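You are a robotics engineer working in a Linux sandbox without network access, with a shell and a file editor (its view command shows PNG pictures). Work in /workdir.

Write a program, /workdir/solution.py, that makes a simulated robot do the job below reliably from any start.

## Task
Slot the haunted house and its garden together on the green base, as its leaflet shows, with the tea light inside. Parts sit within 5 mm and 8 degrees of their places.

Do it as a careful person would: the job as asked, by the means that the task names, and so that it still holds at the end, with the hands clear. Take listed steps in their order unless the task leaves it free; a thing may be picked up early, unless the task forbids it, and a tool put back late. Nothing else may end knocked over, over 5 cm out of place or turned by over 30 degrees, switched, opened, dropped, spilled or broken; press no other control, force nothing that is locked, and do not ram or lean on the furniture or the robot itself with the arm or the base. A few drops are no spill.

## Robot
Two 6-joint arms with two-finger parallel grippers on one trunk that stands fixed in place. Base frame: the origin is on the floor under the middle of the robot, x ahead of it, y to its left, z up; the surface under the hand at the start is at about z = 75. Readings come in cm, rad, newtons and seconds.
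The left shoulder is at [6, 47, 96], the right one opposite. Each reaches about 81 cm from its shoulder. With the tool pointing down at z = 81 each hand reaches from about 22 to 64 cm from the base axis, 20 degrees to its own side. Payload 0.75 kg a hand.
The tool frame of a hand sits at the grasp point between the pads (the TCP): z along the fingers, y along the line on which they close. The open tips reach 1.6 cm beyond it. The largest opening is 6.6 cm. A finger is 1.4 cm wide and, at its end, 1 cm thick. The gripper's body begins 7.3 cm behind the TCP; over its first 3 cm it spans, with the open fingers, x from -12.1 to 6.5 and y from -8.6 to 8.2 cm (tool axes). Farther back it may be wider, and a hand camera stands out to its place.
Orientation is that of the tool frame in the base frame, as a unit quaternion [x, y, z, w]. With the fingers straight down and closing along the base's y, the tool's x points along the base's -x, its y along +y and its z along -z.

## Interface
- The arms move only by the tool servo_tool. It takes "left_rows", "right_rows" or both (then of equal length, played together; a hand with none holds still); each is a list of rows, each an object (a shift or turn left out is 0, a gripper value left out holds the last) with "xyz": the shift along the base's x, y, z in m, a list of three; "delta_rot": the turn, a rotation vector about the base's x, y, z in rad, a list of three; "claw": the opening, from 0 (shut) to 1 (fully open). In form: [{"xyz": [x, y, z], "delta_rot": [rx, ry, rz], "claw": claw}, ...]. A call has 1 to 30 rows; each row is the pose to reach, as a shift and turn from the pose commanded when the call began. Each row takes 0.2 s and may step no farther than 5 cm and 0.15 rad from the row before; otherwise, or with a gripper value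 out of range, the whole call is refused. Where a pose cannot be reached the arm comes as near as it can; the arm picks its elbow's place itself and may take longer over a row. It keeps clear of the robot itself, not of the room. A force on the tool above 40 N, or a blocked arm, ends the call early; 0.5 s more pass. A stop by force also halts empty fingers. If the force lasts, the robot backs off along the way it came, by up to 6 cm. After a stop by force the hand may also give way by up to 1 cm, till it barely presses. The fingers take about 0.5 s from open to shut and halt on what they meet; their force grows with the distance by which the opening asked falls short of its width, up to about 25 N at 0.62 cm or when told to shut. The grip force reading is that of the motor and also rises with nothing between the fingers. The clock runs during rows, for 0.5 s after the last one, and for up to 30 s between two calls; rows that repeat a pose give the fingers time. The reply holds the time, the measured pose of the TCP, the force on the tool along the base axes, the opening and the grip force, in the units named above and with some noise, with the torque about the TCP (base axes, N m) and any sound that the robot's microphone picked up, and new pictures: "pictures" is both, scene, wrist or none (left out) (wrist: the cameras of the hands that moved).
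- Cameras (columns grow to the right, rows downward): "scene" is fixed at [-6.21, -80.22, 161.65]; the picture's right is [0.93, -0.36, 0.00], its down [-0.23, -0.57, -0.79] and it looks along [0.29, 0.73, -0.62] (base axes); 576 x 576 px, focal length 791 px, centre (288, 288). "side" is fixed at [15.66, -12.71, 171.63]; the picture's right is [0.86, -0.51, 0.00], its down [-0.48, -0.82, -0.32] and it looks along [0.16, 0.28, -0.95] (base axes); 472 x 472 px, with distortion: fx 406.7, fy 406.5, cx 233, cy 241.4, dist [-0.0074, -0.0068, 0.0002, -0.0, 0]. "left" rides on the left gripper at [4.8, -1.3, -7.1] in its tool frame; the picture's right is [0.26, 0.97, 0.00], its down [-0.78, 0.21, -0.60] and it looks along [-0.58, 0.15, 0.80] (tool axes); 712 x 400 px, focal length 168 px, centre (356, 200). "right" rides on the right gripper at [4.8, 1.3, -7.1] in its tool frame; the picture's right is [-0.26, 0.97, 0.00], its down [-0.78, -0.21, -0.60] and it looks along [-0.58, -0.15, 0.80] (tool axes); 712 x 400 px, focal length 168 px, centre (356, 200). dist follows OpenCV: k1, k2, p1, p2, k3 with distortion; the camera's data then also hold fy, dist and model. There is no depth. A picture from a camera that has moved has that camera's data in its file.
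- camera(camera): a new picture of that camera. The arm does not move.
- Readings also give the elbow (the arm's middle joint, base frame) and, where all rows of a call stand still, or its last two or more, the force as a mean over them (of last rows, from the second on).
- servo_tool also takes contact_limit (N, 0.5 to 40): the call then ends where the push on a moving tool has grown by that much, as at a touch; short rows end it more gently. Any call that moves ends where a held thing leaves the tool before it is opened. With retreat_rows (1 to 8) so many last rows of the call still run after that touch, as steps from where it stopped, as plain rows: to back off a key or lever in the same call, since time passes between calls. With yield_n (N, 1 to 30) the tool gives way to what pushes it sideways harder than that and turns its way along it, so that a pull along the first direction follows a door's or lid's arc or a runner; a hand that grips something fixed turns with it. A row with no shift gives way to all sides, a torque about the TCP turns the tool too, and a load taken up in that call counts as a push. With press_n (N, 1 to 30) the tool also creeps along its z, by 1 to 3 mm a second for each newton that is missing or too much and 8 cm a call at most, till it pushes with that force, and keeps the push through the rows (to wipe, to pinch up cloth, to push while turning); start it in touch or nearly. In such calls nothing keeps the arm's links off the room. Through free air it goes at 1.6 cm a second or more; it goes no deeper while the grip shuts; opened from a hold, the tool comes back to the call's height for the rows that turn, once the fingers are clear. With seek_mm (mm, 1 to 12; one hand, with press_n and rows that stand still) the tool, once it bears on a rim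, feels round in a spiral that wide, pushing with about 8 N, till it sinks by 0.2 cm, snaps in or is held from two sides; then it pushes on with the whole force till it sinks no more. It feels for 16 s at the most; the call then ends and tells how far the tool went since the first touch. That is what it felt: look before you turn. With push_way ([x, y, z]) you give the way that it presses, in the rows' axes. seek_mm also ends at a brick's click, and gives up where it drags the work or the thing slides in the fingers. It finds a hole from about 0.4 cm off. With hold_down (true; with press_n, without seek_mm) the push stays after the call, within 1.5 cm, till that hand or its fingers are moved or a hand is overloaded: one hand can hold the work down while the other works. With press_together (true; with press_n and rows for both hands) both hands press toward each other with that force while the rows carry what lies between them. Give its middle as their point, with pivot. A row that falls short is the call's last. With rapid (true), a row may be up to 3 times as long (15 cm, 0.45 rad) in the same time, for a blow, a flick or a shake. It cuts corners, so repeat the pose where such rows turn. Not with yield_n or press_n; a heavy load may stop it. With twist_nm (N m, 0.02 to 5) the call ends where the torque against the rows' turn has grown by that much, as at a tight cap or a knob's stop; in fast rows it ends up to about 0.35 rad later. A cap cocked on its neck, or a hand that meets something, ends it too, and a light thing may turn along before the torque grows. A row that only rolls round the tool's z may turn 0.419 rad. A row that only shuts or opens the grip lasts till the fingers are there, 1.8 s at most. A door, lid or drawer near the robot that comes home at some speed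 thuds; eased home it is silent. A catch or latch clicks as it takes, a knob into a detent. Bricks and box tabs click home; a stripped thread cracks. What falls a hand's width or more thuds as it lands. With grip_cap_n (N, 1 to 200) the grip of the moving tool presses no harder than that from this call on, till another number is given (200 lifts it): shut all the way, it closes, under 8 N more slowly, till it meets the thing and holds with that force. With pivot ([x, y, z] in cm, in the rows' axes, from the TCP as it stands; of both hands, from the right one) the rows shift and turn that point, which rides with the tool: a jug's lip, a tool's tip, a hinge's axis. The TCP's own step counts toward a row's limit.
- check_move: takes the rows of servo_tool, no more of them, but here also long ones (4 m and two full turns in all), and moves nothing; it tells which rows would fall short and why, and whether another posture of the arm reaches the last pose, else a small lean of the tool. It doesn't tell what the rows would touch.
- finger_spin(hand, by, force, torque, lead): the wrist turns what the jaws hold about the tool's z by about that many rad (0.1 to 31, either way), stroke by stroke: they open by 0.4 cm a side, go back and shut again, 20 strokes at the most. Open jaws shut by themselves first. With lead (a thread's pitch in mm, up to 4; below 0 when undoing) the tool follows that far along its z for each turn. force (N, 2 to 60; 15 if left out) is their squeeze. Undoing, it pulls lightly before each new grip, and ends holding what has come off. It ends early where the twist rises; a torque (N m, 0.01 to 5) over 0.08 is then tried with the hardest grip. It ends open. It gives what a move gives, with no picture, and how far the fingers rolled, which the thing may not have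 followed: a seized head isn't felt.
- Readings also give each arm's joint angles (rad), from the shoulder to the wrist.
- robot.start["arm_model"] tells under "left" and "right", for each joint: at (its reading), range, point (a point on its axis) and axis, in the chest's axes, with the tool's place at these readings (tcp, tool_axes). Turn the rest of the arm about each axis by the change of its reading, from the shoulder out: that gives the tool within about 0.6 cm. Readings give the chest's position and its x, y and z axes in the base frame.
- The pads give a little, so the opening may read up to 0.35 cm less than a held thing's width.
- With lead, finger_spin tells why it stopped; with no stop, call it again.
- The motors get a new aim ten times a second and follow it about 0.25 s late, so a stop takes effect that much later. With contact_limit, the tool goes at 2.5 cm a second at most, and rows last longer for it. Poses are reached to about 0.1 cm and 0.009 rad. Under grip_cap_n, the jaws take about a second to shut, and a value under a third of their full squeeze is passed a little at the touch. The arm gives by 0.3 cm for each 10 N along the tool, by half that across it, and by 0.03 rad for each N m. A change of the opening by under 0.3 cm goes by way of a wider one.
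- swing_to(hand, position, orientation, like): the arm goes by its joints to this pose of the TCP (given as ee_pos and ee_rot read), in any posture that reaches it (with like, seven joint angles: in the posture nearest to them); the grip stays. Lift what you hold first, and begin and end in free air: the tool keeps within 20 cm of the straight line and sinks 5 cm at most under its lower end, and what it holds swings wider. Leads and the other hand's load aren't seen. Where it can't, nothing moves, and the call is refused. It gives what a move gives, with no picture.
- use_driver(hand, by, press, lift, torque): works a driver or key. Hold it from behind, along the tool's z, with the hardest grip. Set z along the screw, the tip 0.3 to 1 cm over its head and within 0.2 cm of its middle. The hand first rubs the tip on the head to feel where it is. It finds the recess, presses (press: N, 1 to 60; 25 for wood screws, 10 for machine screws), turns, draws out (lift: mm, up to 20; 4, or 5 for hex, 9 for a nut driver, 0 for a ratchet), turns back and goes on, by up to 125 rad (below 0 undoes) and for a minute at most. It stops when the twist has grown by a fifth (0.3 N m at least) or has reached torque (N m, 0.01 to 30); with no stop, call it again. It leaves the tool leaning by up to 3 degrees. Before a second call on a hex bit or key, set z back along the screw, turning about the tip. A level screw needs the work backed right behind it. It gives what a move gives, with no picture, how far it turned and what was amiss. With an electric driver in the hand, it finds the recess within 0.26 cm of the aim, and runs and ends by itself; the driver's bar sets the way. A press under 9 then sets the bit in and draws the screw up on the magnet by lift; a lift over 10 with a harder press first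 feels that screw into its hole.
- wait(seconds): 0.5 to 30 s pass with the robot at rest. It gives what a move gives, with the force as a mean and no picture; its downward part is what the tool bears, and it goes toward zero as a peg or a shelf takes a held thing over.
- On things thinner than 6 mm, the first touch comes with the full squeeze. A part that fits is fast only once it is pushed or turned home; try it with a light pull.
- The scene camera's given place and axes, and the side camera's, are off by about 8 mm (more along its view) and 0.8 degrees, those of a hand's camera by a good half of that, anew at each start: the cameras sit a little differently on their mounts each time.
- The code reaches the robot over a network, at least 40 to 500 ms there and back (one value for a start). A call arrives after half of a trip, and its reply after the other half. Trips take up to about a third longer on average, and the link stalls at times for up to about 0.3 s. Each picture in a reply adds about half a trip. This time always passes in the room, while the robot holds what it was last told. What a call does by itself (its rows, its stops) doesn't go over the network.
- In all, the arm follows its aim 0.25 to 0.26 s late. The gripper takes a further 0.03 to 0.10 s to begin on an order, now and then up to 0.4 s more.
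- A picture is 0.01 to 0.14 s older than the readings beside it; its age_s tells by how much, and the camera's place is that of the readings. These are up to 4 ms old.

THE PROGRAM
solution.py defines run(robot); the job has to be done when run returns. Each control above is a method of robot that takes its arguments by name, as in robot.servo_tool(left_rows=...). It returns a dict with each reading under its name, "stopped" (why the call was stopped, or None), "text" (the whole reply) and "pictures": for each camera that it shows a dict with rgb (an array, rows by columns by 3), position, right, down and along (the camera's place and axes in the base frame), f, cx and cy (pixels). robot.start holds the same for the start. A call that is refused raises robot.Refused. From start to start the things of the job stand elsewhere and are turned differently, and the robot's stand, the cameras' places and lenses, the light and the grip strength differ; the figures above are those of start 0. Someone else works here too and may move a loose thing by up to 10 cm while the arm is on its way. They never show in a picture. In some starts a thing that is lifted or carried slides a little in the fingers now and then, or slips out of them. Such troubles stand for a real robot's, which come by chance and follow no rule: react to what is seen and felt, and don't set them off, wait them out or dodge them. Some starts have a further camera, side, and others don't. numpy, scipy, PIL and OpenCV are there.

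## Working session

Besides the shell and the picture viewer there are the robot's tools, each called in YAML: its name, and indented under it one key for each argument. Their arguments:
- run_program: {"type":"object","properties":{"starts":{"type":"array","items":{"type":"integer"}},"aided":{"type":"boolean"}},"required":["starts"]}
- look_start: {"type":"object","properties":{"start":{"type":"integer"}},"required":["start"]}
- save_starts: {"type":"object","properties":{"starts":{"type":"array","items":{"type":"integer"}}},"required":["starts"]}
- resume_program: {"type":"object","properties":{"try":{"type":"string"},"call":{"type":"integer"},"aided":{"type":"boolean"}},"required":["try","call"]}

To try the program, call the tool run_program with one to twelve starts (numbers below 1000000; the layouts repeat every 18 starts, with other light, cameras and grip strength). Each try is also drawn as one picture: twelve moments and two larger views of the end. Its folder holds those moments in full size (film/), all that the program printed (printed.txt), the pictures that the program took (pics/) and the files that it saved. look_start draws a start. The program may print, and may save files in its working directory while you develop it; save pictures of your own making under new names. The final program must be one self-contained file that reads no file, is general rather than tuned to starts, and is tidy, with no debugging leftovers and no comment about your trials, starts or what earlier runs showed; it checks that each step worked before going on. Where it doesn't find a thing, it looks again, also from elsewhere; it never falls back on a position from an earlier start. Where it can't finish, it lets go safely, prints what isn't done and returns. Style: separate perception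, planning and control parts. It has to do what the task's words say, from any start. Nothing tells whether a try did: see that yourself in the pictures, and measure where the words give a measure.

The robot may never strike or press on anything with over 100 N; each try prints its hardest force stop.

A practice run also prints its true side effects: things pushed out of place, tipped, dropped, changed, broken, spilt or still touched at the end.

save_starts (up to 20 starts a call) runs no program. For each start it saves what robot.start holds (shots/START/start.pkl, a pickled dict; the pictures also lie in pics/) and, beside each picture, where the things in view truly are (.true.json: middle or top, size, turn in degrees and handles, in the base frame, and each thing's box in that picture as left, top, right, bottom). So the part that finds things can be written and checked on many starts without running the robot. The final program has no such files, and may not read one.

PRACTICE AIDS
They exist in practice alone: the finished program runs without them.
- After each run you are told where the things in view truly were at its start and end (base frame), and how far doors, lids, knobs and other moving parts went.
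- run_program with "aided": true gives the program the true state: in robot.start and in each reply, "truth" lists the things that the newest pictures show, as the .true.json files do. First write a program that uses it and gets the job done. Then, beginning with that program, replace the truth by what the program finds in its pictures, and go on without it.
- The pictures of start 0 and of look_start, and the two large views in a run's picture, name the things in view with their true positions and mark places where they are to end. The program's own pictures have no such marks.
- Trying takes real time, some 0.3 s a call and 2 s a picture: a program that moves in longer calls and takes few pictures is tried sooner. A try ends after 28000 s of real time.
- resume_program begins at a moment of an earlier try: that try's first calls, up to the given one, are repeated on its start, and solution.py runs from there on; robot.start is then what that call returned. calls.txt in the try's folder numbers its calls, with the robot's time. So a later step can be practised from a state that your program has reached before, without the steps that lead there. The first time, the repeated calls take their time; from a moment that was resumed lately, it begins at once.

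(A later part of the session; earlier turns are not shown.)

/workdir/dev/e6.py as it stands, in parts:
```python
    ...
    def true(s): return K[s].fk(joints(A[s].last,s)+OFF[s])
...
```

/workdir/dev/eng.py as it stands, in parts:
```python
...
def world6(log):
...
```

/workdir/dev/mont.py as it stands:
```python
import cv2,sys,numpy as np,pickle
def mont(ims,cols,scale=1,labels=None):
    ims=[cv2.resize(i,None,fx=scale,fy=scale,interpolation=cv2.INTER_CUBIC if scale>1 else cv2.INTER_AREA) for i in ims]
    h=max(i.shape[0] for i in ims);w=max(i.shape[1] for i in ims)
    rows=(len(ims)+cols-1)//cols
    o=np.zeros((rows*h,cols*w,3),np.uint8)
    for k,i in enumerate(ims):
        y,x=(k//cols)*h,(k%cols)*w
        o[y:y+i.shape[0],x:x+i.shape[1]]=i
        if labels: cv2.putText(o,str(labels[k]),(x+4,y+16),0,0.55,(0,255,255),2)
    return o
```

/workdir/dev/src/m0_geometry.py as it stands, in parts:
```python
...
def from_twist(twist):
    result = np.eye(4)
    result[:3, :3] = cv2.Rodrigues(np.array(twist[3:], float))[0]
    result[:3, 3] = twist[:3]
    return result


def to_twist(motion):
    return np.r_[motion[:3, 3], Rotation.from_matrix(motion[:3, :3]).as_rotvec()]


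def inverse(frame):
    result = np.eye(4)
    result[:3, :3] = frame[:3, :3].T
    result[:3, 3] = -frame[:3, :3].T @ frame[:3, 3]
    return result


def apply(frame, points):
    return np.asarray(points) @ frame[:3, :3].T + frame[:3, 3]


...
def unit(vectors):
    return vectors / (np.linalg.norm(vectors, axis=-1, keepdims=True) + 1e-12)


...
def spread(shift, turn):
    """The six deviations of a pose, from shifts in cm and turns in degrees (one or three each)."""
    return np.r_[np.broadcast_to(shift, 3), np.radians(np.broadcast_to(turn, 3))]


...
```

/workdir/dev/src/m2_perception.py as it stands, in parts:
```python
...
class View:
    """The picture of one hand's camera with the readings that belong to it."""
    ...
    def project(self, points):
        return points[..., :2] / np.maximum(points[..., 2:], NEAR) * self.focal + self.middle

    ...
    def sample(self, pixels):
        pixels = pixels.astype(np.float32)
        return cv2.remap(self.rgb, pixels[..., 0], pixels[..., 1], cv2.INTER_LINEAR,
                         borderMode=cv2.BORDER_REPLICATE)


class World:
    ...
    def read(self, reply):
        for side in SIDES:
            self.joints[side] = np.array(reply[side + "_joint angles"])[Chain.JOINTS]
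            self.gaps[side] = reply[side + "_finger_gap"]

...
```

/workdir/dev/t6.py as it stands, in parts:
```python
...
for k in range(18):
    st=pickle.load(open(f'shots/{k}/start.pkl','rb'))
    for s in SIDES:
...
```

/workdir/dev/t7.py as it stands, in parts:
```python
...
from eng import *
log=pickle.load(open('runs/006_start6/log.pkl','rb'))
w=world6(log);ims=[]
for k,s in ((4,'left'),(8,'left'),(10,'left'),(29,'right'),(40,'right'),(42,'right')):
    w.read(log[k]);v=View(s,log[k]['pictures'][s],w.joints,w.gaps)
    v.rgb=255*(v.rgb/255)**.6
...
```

View /workdir/dev/a.png

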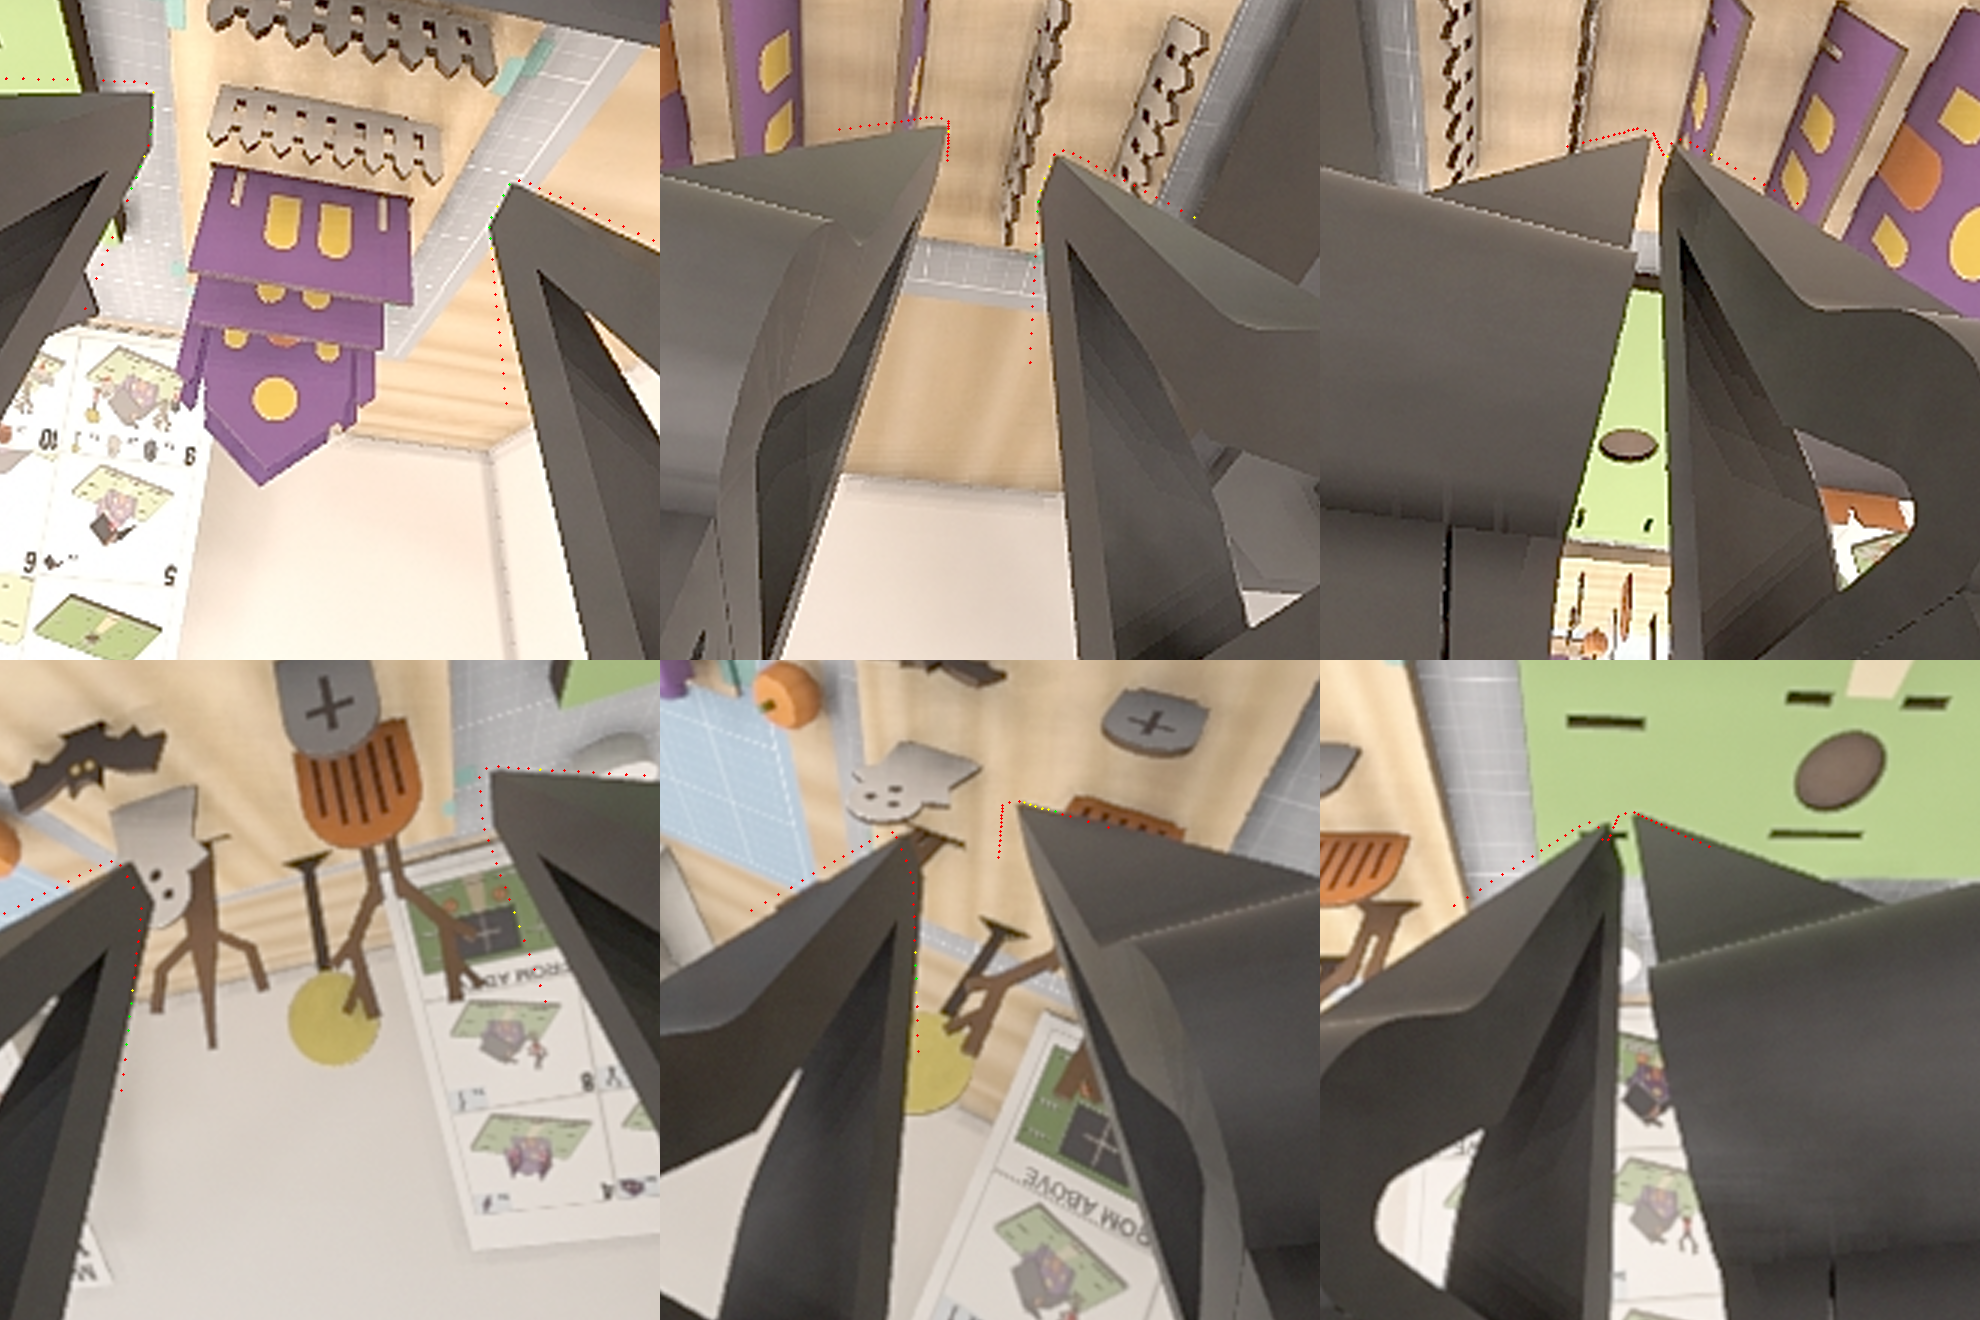

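```bash
cd /workdir && cat > dev/fing.py <<'EOF'
import sys;sys.path.insert(0,'dev')
from eng import *
from scipy.optimize import least_squares
views=[]
log=pickle.load(open('runs/006_start6/log.pkl','rb'));w=world6(log)
for k in (4,7,8,9,10,11,13,22,29,30,38,39,40,41,42):
    w.read(log[k]);s=[s for s in SIDES if s in log[k]['pictures']][0]
    views.append((('6',s),View(s,log[k]['pictures'][s],w.joints,w.gaps)))
M0={('6',s):w.local[eye(s)] for s in SIDES}
for k in range(18):
    if k==6: continue
    st=pickle.load(open(f'shots/{k}/start.pkl','rb'));w.read(st)
    for s in SIDES: views.append(((str(k),s),View(s,st['pictures'][s],w.joints,w.gaps)));M0[(str(k),s)]=CAMERA_MOUNT[s]
keys=list(M0)
# params: tip x0,x1,z,inner y,outer y ; at z=-1.5: inner x0,x1, inner y, outer x1, outer y
p0=np.array([0.,.92,1.5,0.,.05,-1.15,1.55,0.,1.55,1.25])
def verts(p,sg,gap):
    x0,x1,z,yi,yo,a0,a1,ai,b1,bo=p
    V=np.array([(x0,yi,z),(x1,yi,z),(x1,yo,z),(x0,yo,z),(a0,ai,-1.5),(a1,ai,-1.5),(b1,bo,-1.5),(a0,bo,-1.5)])
    V[:,1]=sg*(V[:,1]+gap/2);return V
def segs(sg,gap,M):
    out=sg*M[1,3]>gap/2   # camera outside the inner plane
    return [(2,6),(1,5)] if out else [(2,6),(0,1),(0,4)]
def pts(p,M,v,sg,ij,f):
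    V=verts(p,sg,v.gaps[v.side]);P=V[ij[0]]+f[:,None]*(V[ij[1]]-V[ij[0]])
    return v.project(apply(inverse(M),P))
x=np.r_[p0,np.zeros(6*len(keys))]
def mount(x,key): i=10+6*keys.index(key);return M0[key]@from_twist(x[i:i+6])
# coarse init of mounts by silhouette search
def measure(x,reach):
    obs=[]
    for key,v in views:
        M=mount(x,key);gap=v.gaps[v.side]
        for sg in(-1,1):
            c=v.project(apply(inverse(M),verts(x[:10],sg,gap).mean(0)))
            for ij in segs(sg,gap,M):
                if gap<1.5 and ij[0]==0 : continue
                if ij==(1,5) and gap>.5 or ij==(1,5) : f=np.linspace(.05,.6,8)
                else: f=np.linspace(.15,.85,5) if ij==(0,1) else np.linspace(.05,.75 if ij==(2,6) else .95,14)
                P=pts(x[:10],M,v,sg,ij,f);t=unit(P[-1]-P[0]);n=np.array([-t[1],t[0]]);n*=np.sign(n@(P.mean(0)-c))
                o=np.arange(-reach*4,reach*4+1)/4
                pr=v.sample(P[:,None]+o[None,:,None]*n).mean(2)
                g=gaussian_filter1d(pr,2,axis=1,order=1)*4
                inside=v.sample(P[:,None]+(o[None,:,None]-2.5)*n);g=g*(inside.max(2)<115)
                b=g.argmax(1);ok=(g.max(1)>22)&(b>0)&(b<len(o)-1)
                if ok.sum(): obs.append((key,v,sg,ij,f[ok],n,(P[ok]@n)+o[b[ok]]))
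    return obs
def res(x,obs,split=False):
    r=[pts(x[:10],mount(x,key),v,sg,ij,f)@n-t for key,v,sg,ij,f,n,t in obs]
    if split: return r
    pr=[x[10+6*i:16+6*i]/(spread(.1,.15) if k[0]=='6' else spread(.3,.4)) for i,k in enumerate(keys)]
    return np.concatenate([np.concatenate(r)*.5]+pr+[(x[:10]-p0)/.5])
for reach,fs in ((22,2),(12,1),(6,.5),(3,.25),(2,.2)):
    obs=measure(x,reach)
    from scipy.sparse import lil_matrix
    n=sum(len(o[4]) for o in obs);S=lil_matrix((n+len(x),len(x)));a=0
    for o in obs:
        i=10+6*keys.index(o[0]);S[a:a+len(o[4]),:10]=1;S[a:a+len(o[4]),i:i+6]=1;a+=len(o[4])
    for j in range(len(x)-10):S[n+j,10+j]=1
    for j in range(10):S[n+len(x)-10+j,j]=1
    def f(x):
        r=res(x,obs);d=r[:n];r[:n]=np.sign(d)*fs*np.sqrt(np.log1p((d/fs)**2));return r
    x=least_squares(f,x,jac_sparsity=S,max_nfev=25,x_scale='jac').x
    r=np.concatenate(res(x,obs,True));print(reach,n,np.median(abs(r)),np.round(x[:10],3).tolist())
T=np.array([to_twist(mount(x,k)@inverse(CAMERA_MOUNT[k[1]]))[3:] for k in keys]);D=np.array([mount(x,k)[:3,3]-CAMERA_MOUNT[k[1]][:3,3] for k in keys])
print(np.c_[D,np.degrees(T)][:8]);print('mean',D.mean(0),np.degrees(T).mean(0),'sd',D.std(0),np.degrees(T).std(0))
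for ij in ((2,6),(1,5),(0,1),(0,4)):
    for sg in(-1,1):
        for s in SIDES:
            r=[r for r,o in zip(res(x,obs,True),obs) if o[3]==ij and o[2]==sg and o[0][1]==s]
            if r: r=np.concatenate(r);print(ij,sg,s,len(r),np.median(r).round(2),np.median(abs(r)).round(2))
EOF
time python3 dev/fing.py
```

```text
22 2920 0.34443490415361566 [-0.09, 0.866, 1.572, -0.042, 0.194, -1.171, 1.188, 0.231, 1.497, 1.563]
12 2903 0.20083324859842833 [-0.123, 0.845, 1.626, -0.009, 0.209, -1.208, 0.794, 0.282, 1.498, 1.536]
6 2786 0.18542734672274008 [-0.127, 0.843, 1.624, -0.003, 0.206, -1.216, 1.052, 0.292, 1.495, 1.515]
3 2680 0.21627254326752166 [-0.132, 0.84, 1.631, -0.0, 0.199, -1.227, 1.249, 0.298, 1.493, 1.511]
2 2606 0.22577816289355823 [-0.138, 0.837, 1.632, 0.004, 0.194, -1.233, 1.303, 0.301, 1.494, 1.499]
[[-0.59  0.    0.11  0.27 -0.34  0.15]
 [-0.28  0.03  0.34  0.33 -0.49  0.08]
 [ 0.24  0.51 -0.15 -0.12  0.02 -0.17]
 [ 0.15 -0.49 -0.1   0.12  0.01  0.13]
 [ 0.49  0.34  0.4  -0.07  0.16 -0.09]
 [-0.14 -0.36 -0.15  0.19 -0.05 -0.04]
 [-0.47  0.25 -0.08  0.03 -0.15 -0.14]
 [-0.19  0.    0.02 -0.03 -0.02  0.06]]
mean [-0.01  0.06 -0.01] [ 0.   -0.02 -0.01] sd [0.28 0.29 0.23] [0.11 0.11 0.13]
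(2, 6) -1 left 240 0.0 0.24
(2, 6) -1 right 294 0.01 0.24
(2, 6) 1 left 307 0.0 0.22
(2, 6) 1 right 285 -0.03 0.23
(1, 5) -1 left 22 0.17 0.36
(1, 5) 1 right 23 -0.08 0.17
(0, 1) -1 left 84 0.02 0.25
(0, 1) -1 right 88 -0.0 0.27
(0, 1) 1 left 100 -0.03 0.24
(0, 1) 1 right 88 -0.02 0.24
(0, 4) -1 left 252 -0.01 0.19
(0, 4) -1 right 273 0.0 0.21
(0, 4) 1 left 304 -0.01 0.21
(0, 4) 1 right 246 -0.02 0.13
real	0m34.326s
user	0m31.837s
sys	0m0.404s
```

```bash
cd /workdir
ls shots/0 shots/0/pics; cat shots/0/pics/*scene.true.json | head -c 3500; cat > dev/t8.py <<'EOF'
import json,glob,numpy as np
for k in range(18):
    T={}
    for f in glob.glob(f'shots/{k}/pics/*.true.json'):
        d=json.load(open(f));d=d if isinstance(d,list) else d.get('things',d)
        for t in d: T[t['name']+('' if 'pumpkin' not in t['name'] else str(np.round(t.get('middle',t.get('top')),0)))]=t
    print(k,[(n[:22],t.get('middle',t.get('top')),t.get('turn')) for n,t in T.items() if any(s in n for s in('leaf','rack','green base','lawn'))])
EOF
python3 dev/t8.py 2>&1 | cut -c1-700 | head -30
```

```text
shots/0:
pics
start.pkl

shots/0/pics:
000_left.json
000_left.png
000_left.true.json
000_right.json
000_right.png
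000_right.true.json
000_scene.json
000_scene.png
000_scene.true.json
000_side.json
000_side.png
000_side.true.json
{"time_s": 0.0, "things": [{"name": "slotted lawn base", "centre": [32.9, 8.3, 75.7], "size": [27.0, 18.0, 1.5], "yaw": -92.0, "tilt": 0, "foot_top_z": [75.0, 76.5], "box": [218, 282, 377, 391]}, {"name": "rear house wall", "centre": [47.5, 34.5, 81.2], "size": [10.4, 0.3, 11.4], "yaw": -90.0, "tilt": 0, "foot_top_z": [75.5, 86.9]}, {"name": "door house wall", "centre": [43.3, 34.5, 81.2], "size": [10.4, 0.3, 11.4], "yaw": -90.0, "tilt": 0, "foot_top_z": [75.5, 86.9], "box": [281, 181, 295, 224]}, {"name": "short house wall", "centre": [39.1, 34.5, 78.8], "size": [8.8, 0.3, 6.6], "yaw": -90.0, "tilt": 0, "foot_top_z": [75.5, 82.1], "box": [263, 196, 281, 236]}, {"name": "short house wall", "centre": [34.9, 34.5, 78.8], "size": [8.8, 0.3, 6.6], "yaw": -90.0, "tilt": 0, "foot_top_z": [75.5, 82.1], "box": [242, 200, 260, 247]}, {"name": "plywood bat", "centre": [35.8, -17.8, 77.2], "size": [5.8, 0.3, 3.3], "yaw": -90.0, "tilt": 0, "foot_top_z": [75.6, 78.9], "box": [374, 408, 394, 441]}, {"name": "forked tree", "centre": [44.2, -9.8, 80.9], "size": [6.1, 0.3, 10.8], "yaw": -90.0, "tilt": 0, "foot_top_z": [75.5, 86.3], "box": [402, 321, 425, 386]}, {"name": "tall tree", "centre": [44.2, -18.4, 80.9], "size": [5.8, 0.3, 10.8], "yaw": -90.0, "tilt": 0, "foot_top_z": [75.5, 86.3], "box": [432, 366, 456, 427]}, {"name": "plywood moon", "centre": [48.4, -14.0, 81.5], "size": [4.6, 0.3, 12.1], "yaw": -90.0, "tilt": 0, "foot_top_z": [75.5, 87.6], "box": [440, 331, 464, 396]}, {"name": "plywood ghost", "centre": [40.0, -18.0, 78.8], "size": [4.4, 0.3, 6.6], "yaw": -90.0, "tilt": 0, "foot_top_z": [75.5, 82.1], "box": [402, 394, 421, 434]}, {"name": "plywood gravestone",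 "centre": [35.8, -9.8, 77.9], "size": [2.8, 0.3, 4.8], "yaw": -90.0, "tilt": 0, "foot_top_z": [75.5, 80.3], "box": [353, 372, 365, 400]}, {"name": "picket fence", "centre": [30.7, 34.5, 77.4], "size": [8.4, 0.3, 3.9], "yaw": -90.0, "tilt": 0, "foot_top_z": [75.5, 79.4], "box": [222, 216, 238, 253]}, {"name": "picket fence", "centre": [26.5, 34.5, 77.4], "size": [8.4, 0.3, 3.9], "yaw": -90.0, "tilt": 0, "foot_top_z": [75.5, 79.4], "box": [201, 221, 216, 258]}, {"name": "garden gate", "centre": [40.0, -9.8, 78.3], "size": [4.4, 0.3, 5.6], "yaw": -90.0, "tilt": 0, "foot_top_z": [75.5, 81.1], "box": [376, 360, 393, 396]}, {"name": "wooden pumpkin", "centre": [51.8, 4.3, 76.8], "size": [2.8, 2.8, 3.6], "yaw": -88.0, "tilt": 0, "foot_top_z": [75.0, 78.6], "box": [399, 301, 416, 319]}, {"name": "wooden pumpkin", "centre": [26.4, -21.0, 76.8], "size": [2.8, 2.8, 3.6], "yaw": 132.0, "tilt": 0, "foot_top_z": [75.0, 78.6], "box": [322, 455, 343, 476]}]}AttributeError: 'NoneType' object has no attribute 'rint'

The above exception was the direct cause of the following exception:

Traceback (most recent call last):
  File "/workdir/dev/t8.py", line 6, in <module>
    for t in d: T[t['name']+('' if 'pumpkin' not in t['name'] else str(np.round(t.get('middle',t.get('top')),0)))]=t
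                                                                       ~~~~~~~~^^^^^^^^^^^^^^^^^^^^^^^^^^^^^^^^
TypeError: loop of ufunc does not support argument 0 of type NoneType which has no callable rint method
```

```bash
cd /workdir && cat > dev/truth.py <<'EOF'
import json,glob,numpy as np
def truth(k):
    T={}
    for f in glob.glob(f'/workdir/shots/{k}/pics/*.true.json'):
        for t in json.load(open(f))['things']: T[(t['name'],tuple(t['centre']))]=t
    return list(T.values())
if __name__=='__main__':
    for k in range(18):
        T=truth(k);g=lambda n:[t for t in T if n in t['name']]
        print(k,[(t['centre'][:2],t['yaw']) for t in g('lawn')],[t['centre'][:2] for t in g('rear')],[t['centre'][:2] for t in g('moon')],[(t['centre'],t['yaw'],t['tilt']) for t in g('pumpkin')])
    print(set(t['name'] for k in range(18) for t in truth(k)))
EOF
python3 dev/truth.py; cat > dev/t9.py <<'EOF'
import sys;sys.path.insert(0,'dev')
from eng import *
ims=[]
for k in (0,1,2,5,6,9,13,14,16):
    st=pickle.load(open(f'shots/{k}/start.pkl','rb'));ims.append(np.ascontiguousarray(st['pictures']['scene']['rgb'][...,::-1]))
cv2.imwrite('dev/a.png',mont(ims,3,1))
EOF
python3 dev/t9.py
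```

```text
0 [([32.9, 8.3], -92.0)] [[47.5, 34.5]] [[48.4, -14.0]] [([51.8, 4.3, 76.8], -88.0, 0), ([26.4, -21.0, 76.8], 132.0, 0)]
1 [([42.5, 10.5], -97.0)] [[57.5, 34.5]] [[58.4, -14.0]] [([31.2, -24.6, 76.3], 67.0, 48), ([54.1, -24.5, 76.8], -38.0, 0)]
2 [([37.9, 10.9], -84.0)] [[52.5, 34.5]] [[53.4, -14.0]] [([56.2, -25.8, 76.8], -94.0, 0), ([29.0, -15.8, 76.8], 98.0, 0)]
3 [([32.7, 16.2], -88.0)] [[47.5, 39.5]] [[48.4, -9.0]] [([24.1, -15.5, 76.8], -108.0, 0), ([47.6, -19.3, 76.3], 131.0, 48)]
4 [([37.5, 14.0], -86.0)] [[52.5, 39.5]] [[53.4, -9.0]] [([60.2, -10.7, 76.8], -122.0, 0), ([56.4, 0.5, 76.8], 57.0, 0)]
5 [([42.6, 12.0], -90.0)] [[57.5, 34.5]] [[58.4, -14.0]] [([65.3, -23.5, 76.4], -99.0, 47), ([63.6, -8.0, 76.3], -96.0, 104)]
6 [([28.4, 16.5], -90.0)] [[42.5, 39.5]] [[43.4, -9.0]] [([19.9, -4.2, 76.3], 129.0, 48), ([34.2, -20.6, 76.8], 35.0, 0)]
7 [([37.3, 11.3], -84.0)] [[52.5, 34.5]] [[53.4, -14.0]] [([56.9, -24.1, 76.8], 4.0, 0), ([29.4, -14.9, 76.4], -94.0, 116)]
8 [([31.6, 10.4], -93.0)] [[47.5, 34.5]] [[48.4, -14.0]] [([24.5, -12.8, 76.8], 52.0, 0), ([56.2, -15.9, 76.3], -75.0, 48)]
9 [([37.6, 12.9], -95.0)] [[52.5, 34.5]] [[53.4, -14.0]] [([36.5, -23.7, 76.8], -168.0, 0), ([30.9, -10.6, 76.8], -56.0, 0)]
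10 [([32.2, 11.8], -95.0)] [[47.5, 34.5]] [[48.4, -14.0]] [([28.1, -25.5, 76.3], 158.0, 48), ([24.9, -16.0, 76.8], 86.0, 0)]
11 [([33.2, 10.8], -92.0)] [[47.5, 34.5]] [[48.4, -14.0]] [([34.7, -23.6, 76.8], 166.0, 0), ([47.9, 3.9, 76.8], 13.0, 0)]
12 [([37.1, 15.4], -89.0)] [[52.5, 39.5]] [[53.4, -9.0]] [([29.0, -3.6, 76.8], 111.0, 0), ([29.1, -13.7, 76.8], 129.0, 0)]
13 [([31.8, 18.9], -88.0)] [[47.5, 39.5]] [[48.4, -9.0]] [([27.1, -1.8, 76.8], 121.0, 0), ([26.5, -13.3, 76.8], -136.0, 0)]
14 [([41.3, 11.5], -91.0)] [[57.5, 34.5]] [[58.4, -14.0]] [([53.3, -24.8, 76.8], -154.0, 0), ([33.6, -14.9, 76.8], 108.0, 0)]
15 [([31.5, 13.3], -90.0)] [[47.5, 34.5]] [[48.4, -14.0]] [([48.2, -26.0, 76.8], 152.0, 0), ([39.8, -25.9, 76.8], 125.0, 0)]
16 [([43.7, 9.0], -89.0)] [[57.5, 34.5]] [[58.4, -14.0]] [([34.3, -9.9, 76.8], -151.0, 0), ([32.4, -17.7, 76.8], -64.0, 0)]
17 [([38.4, 11.5], -90.0)] [[52.5, 34.5]] [[53.4, -14.0]] [([57.3, -20.6, 76.8], -59.0, 0), ([29.1, -12.5, 76.8], -85.0, 0)]
{'plywood ghost', 'door house wall', 'wooden pumpkin', 'tall tree', 'short house wall', 'slotted lawn base', 'plywood moon', 'forked tree', 'plywood bat', 'plywood gravestone', 'garden gate', 'picket fence', 'rear house wall'}
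```

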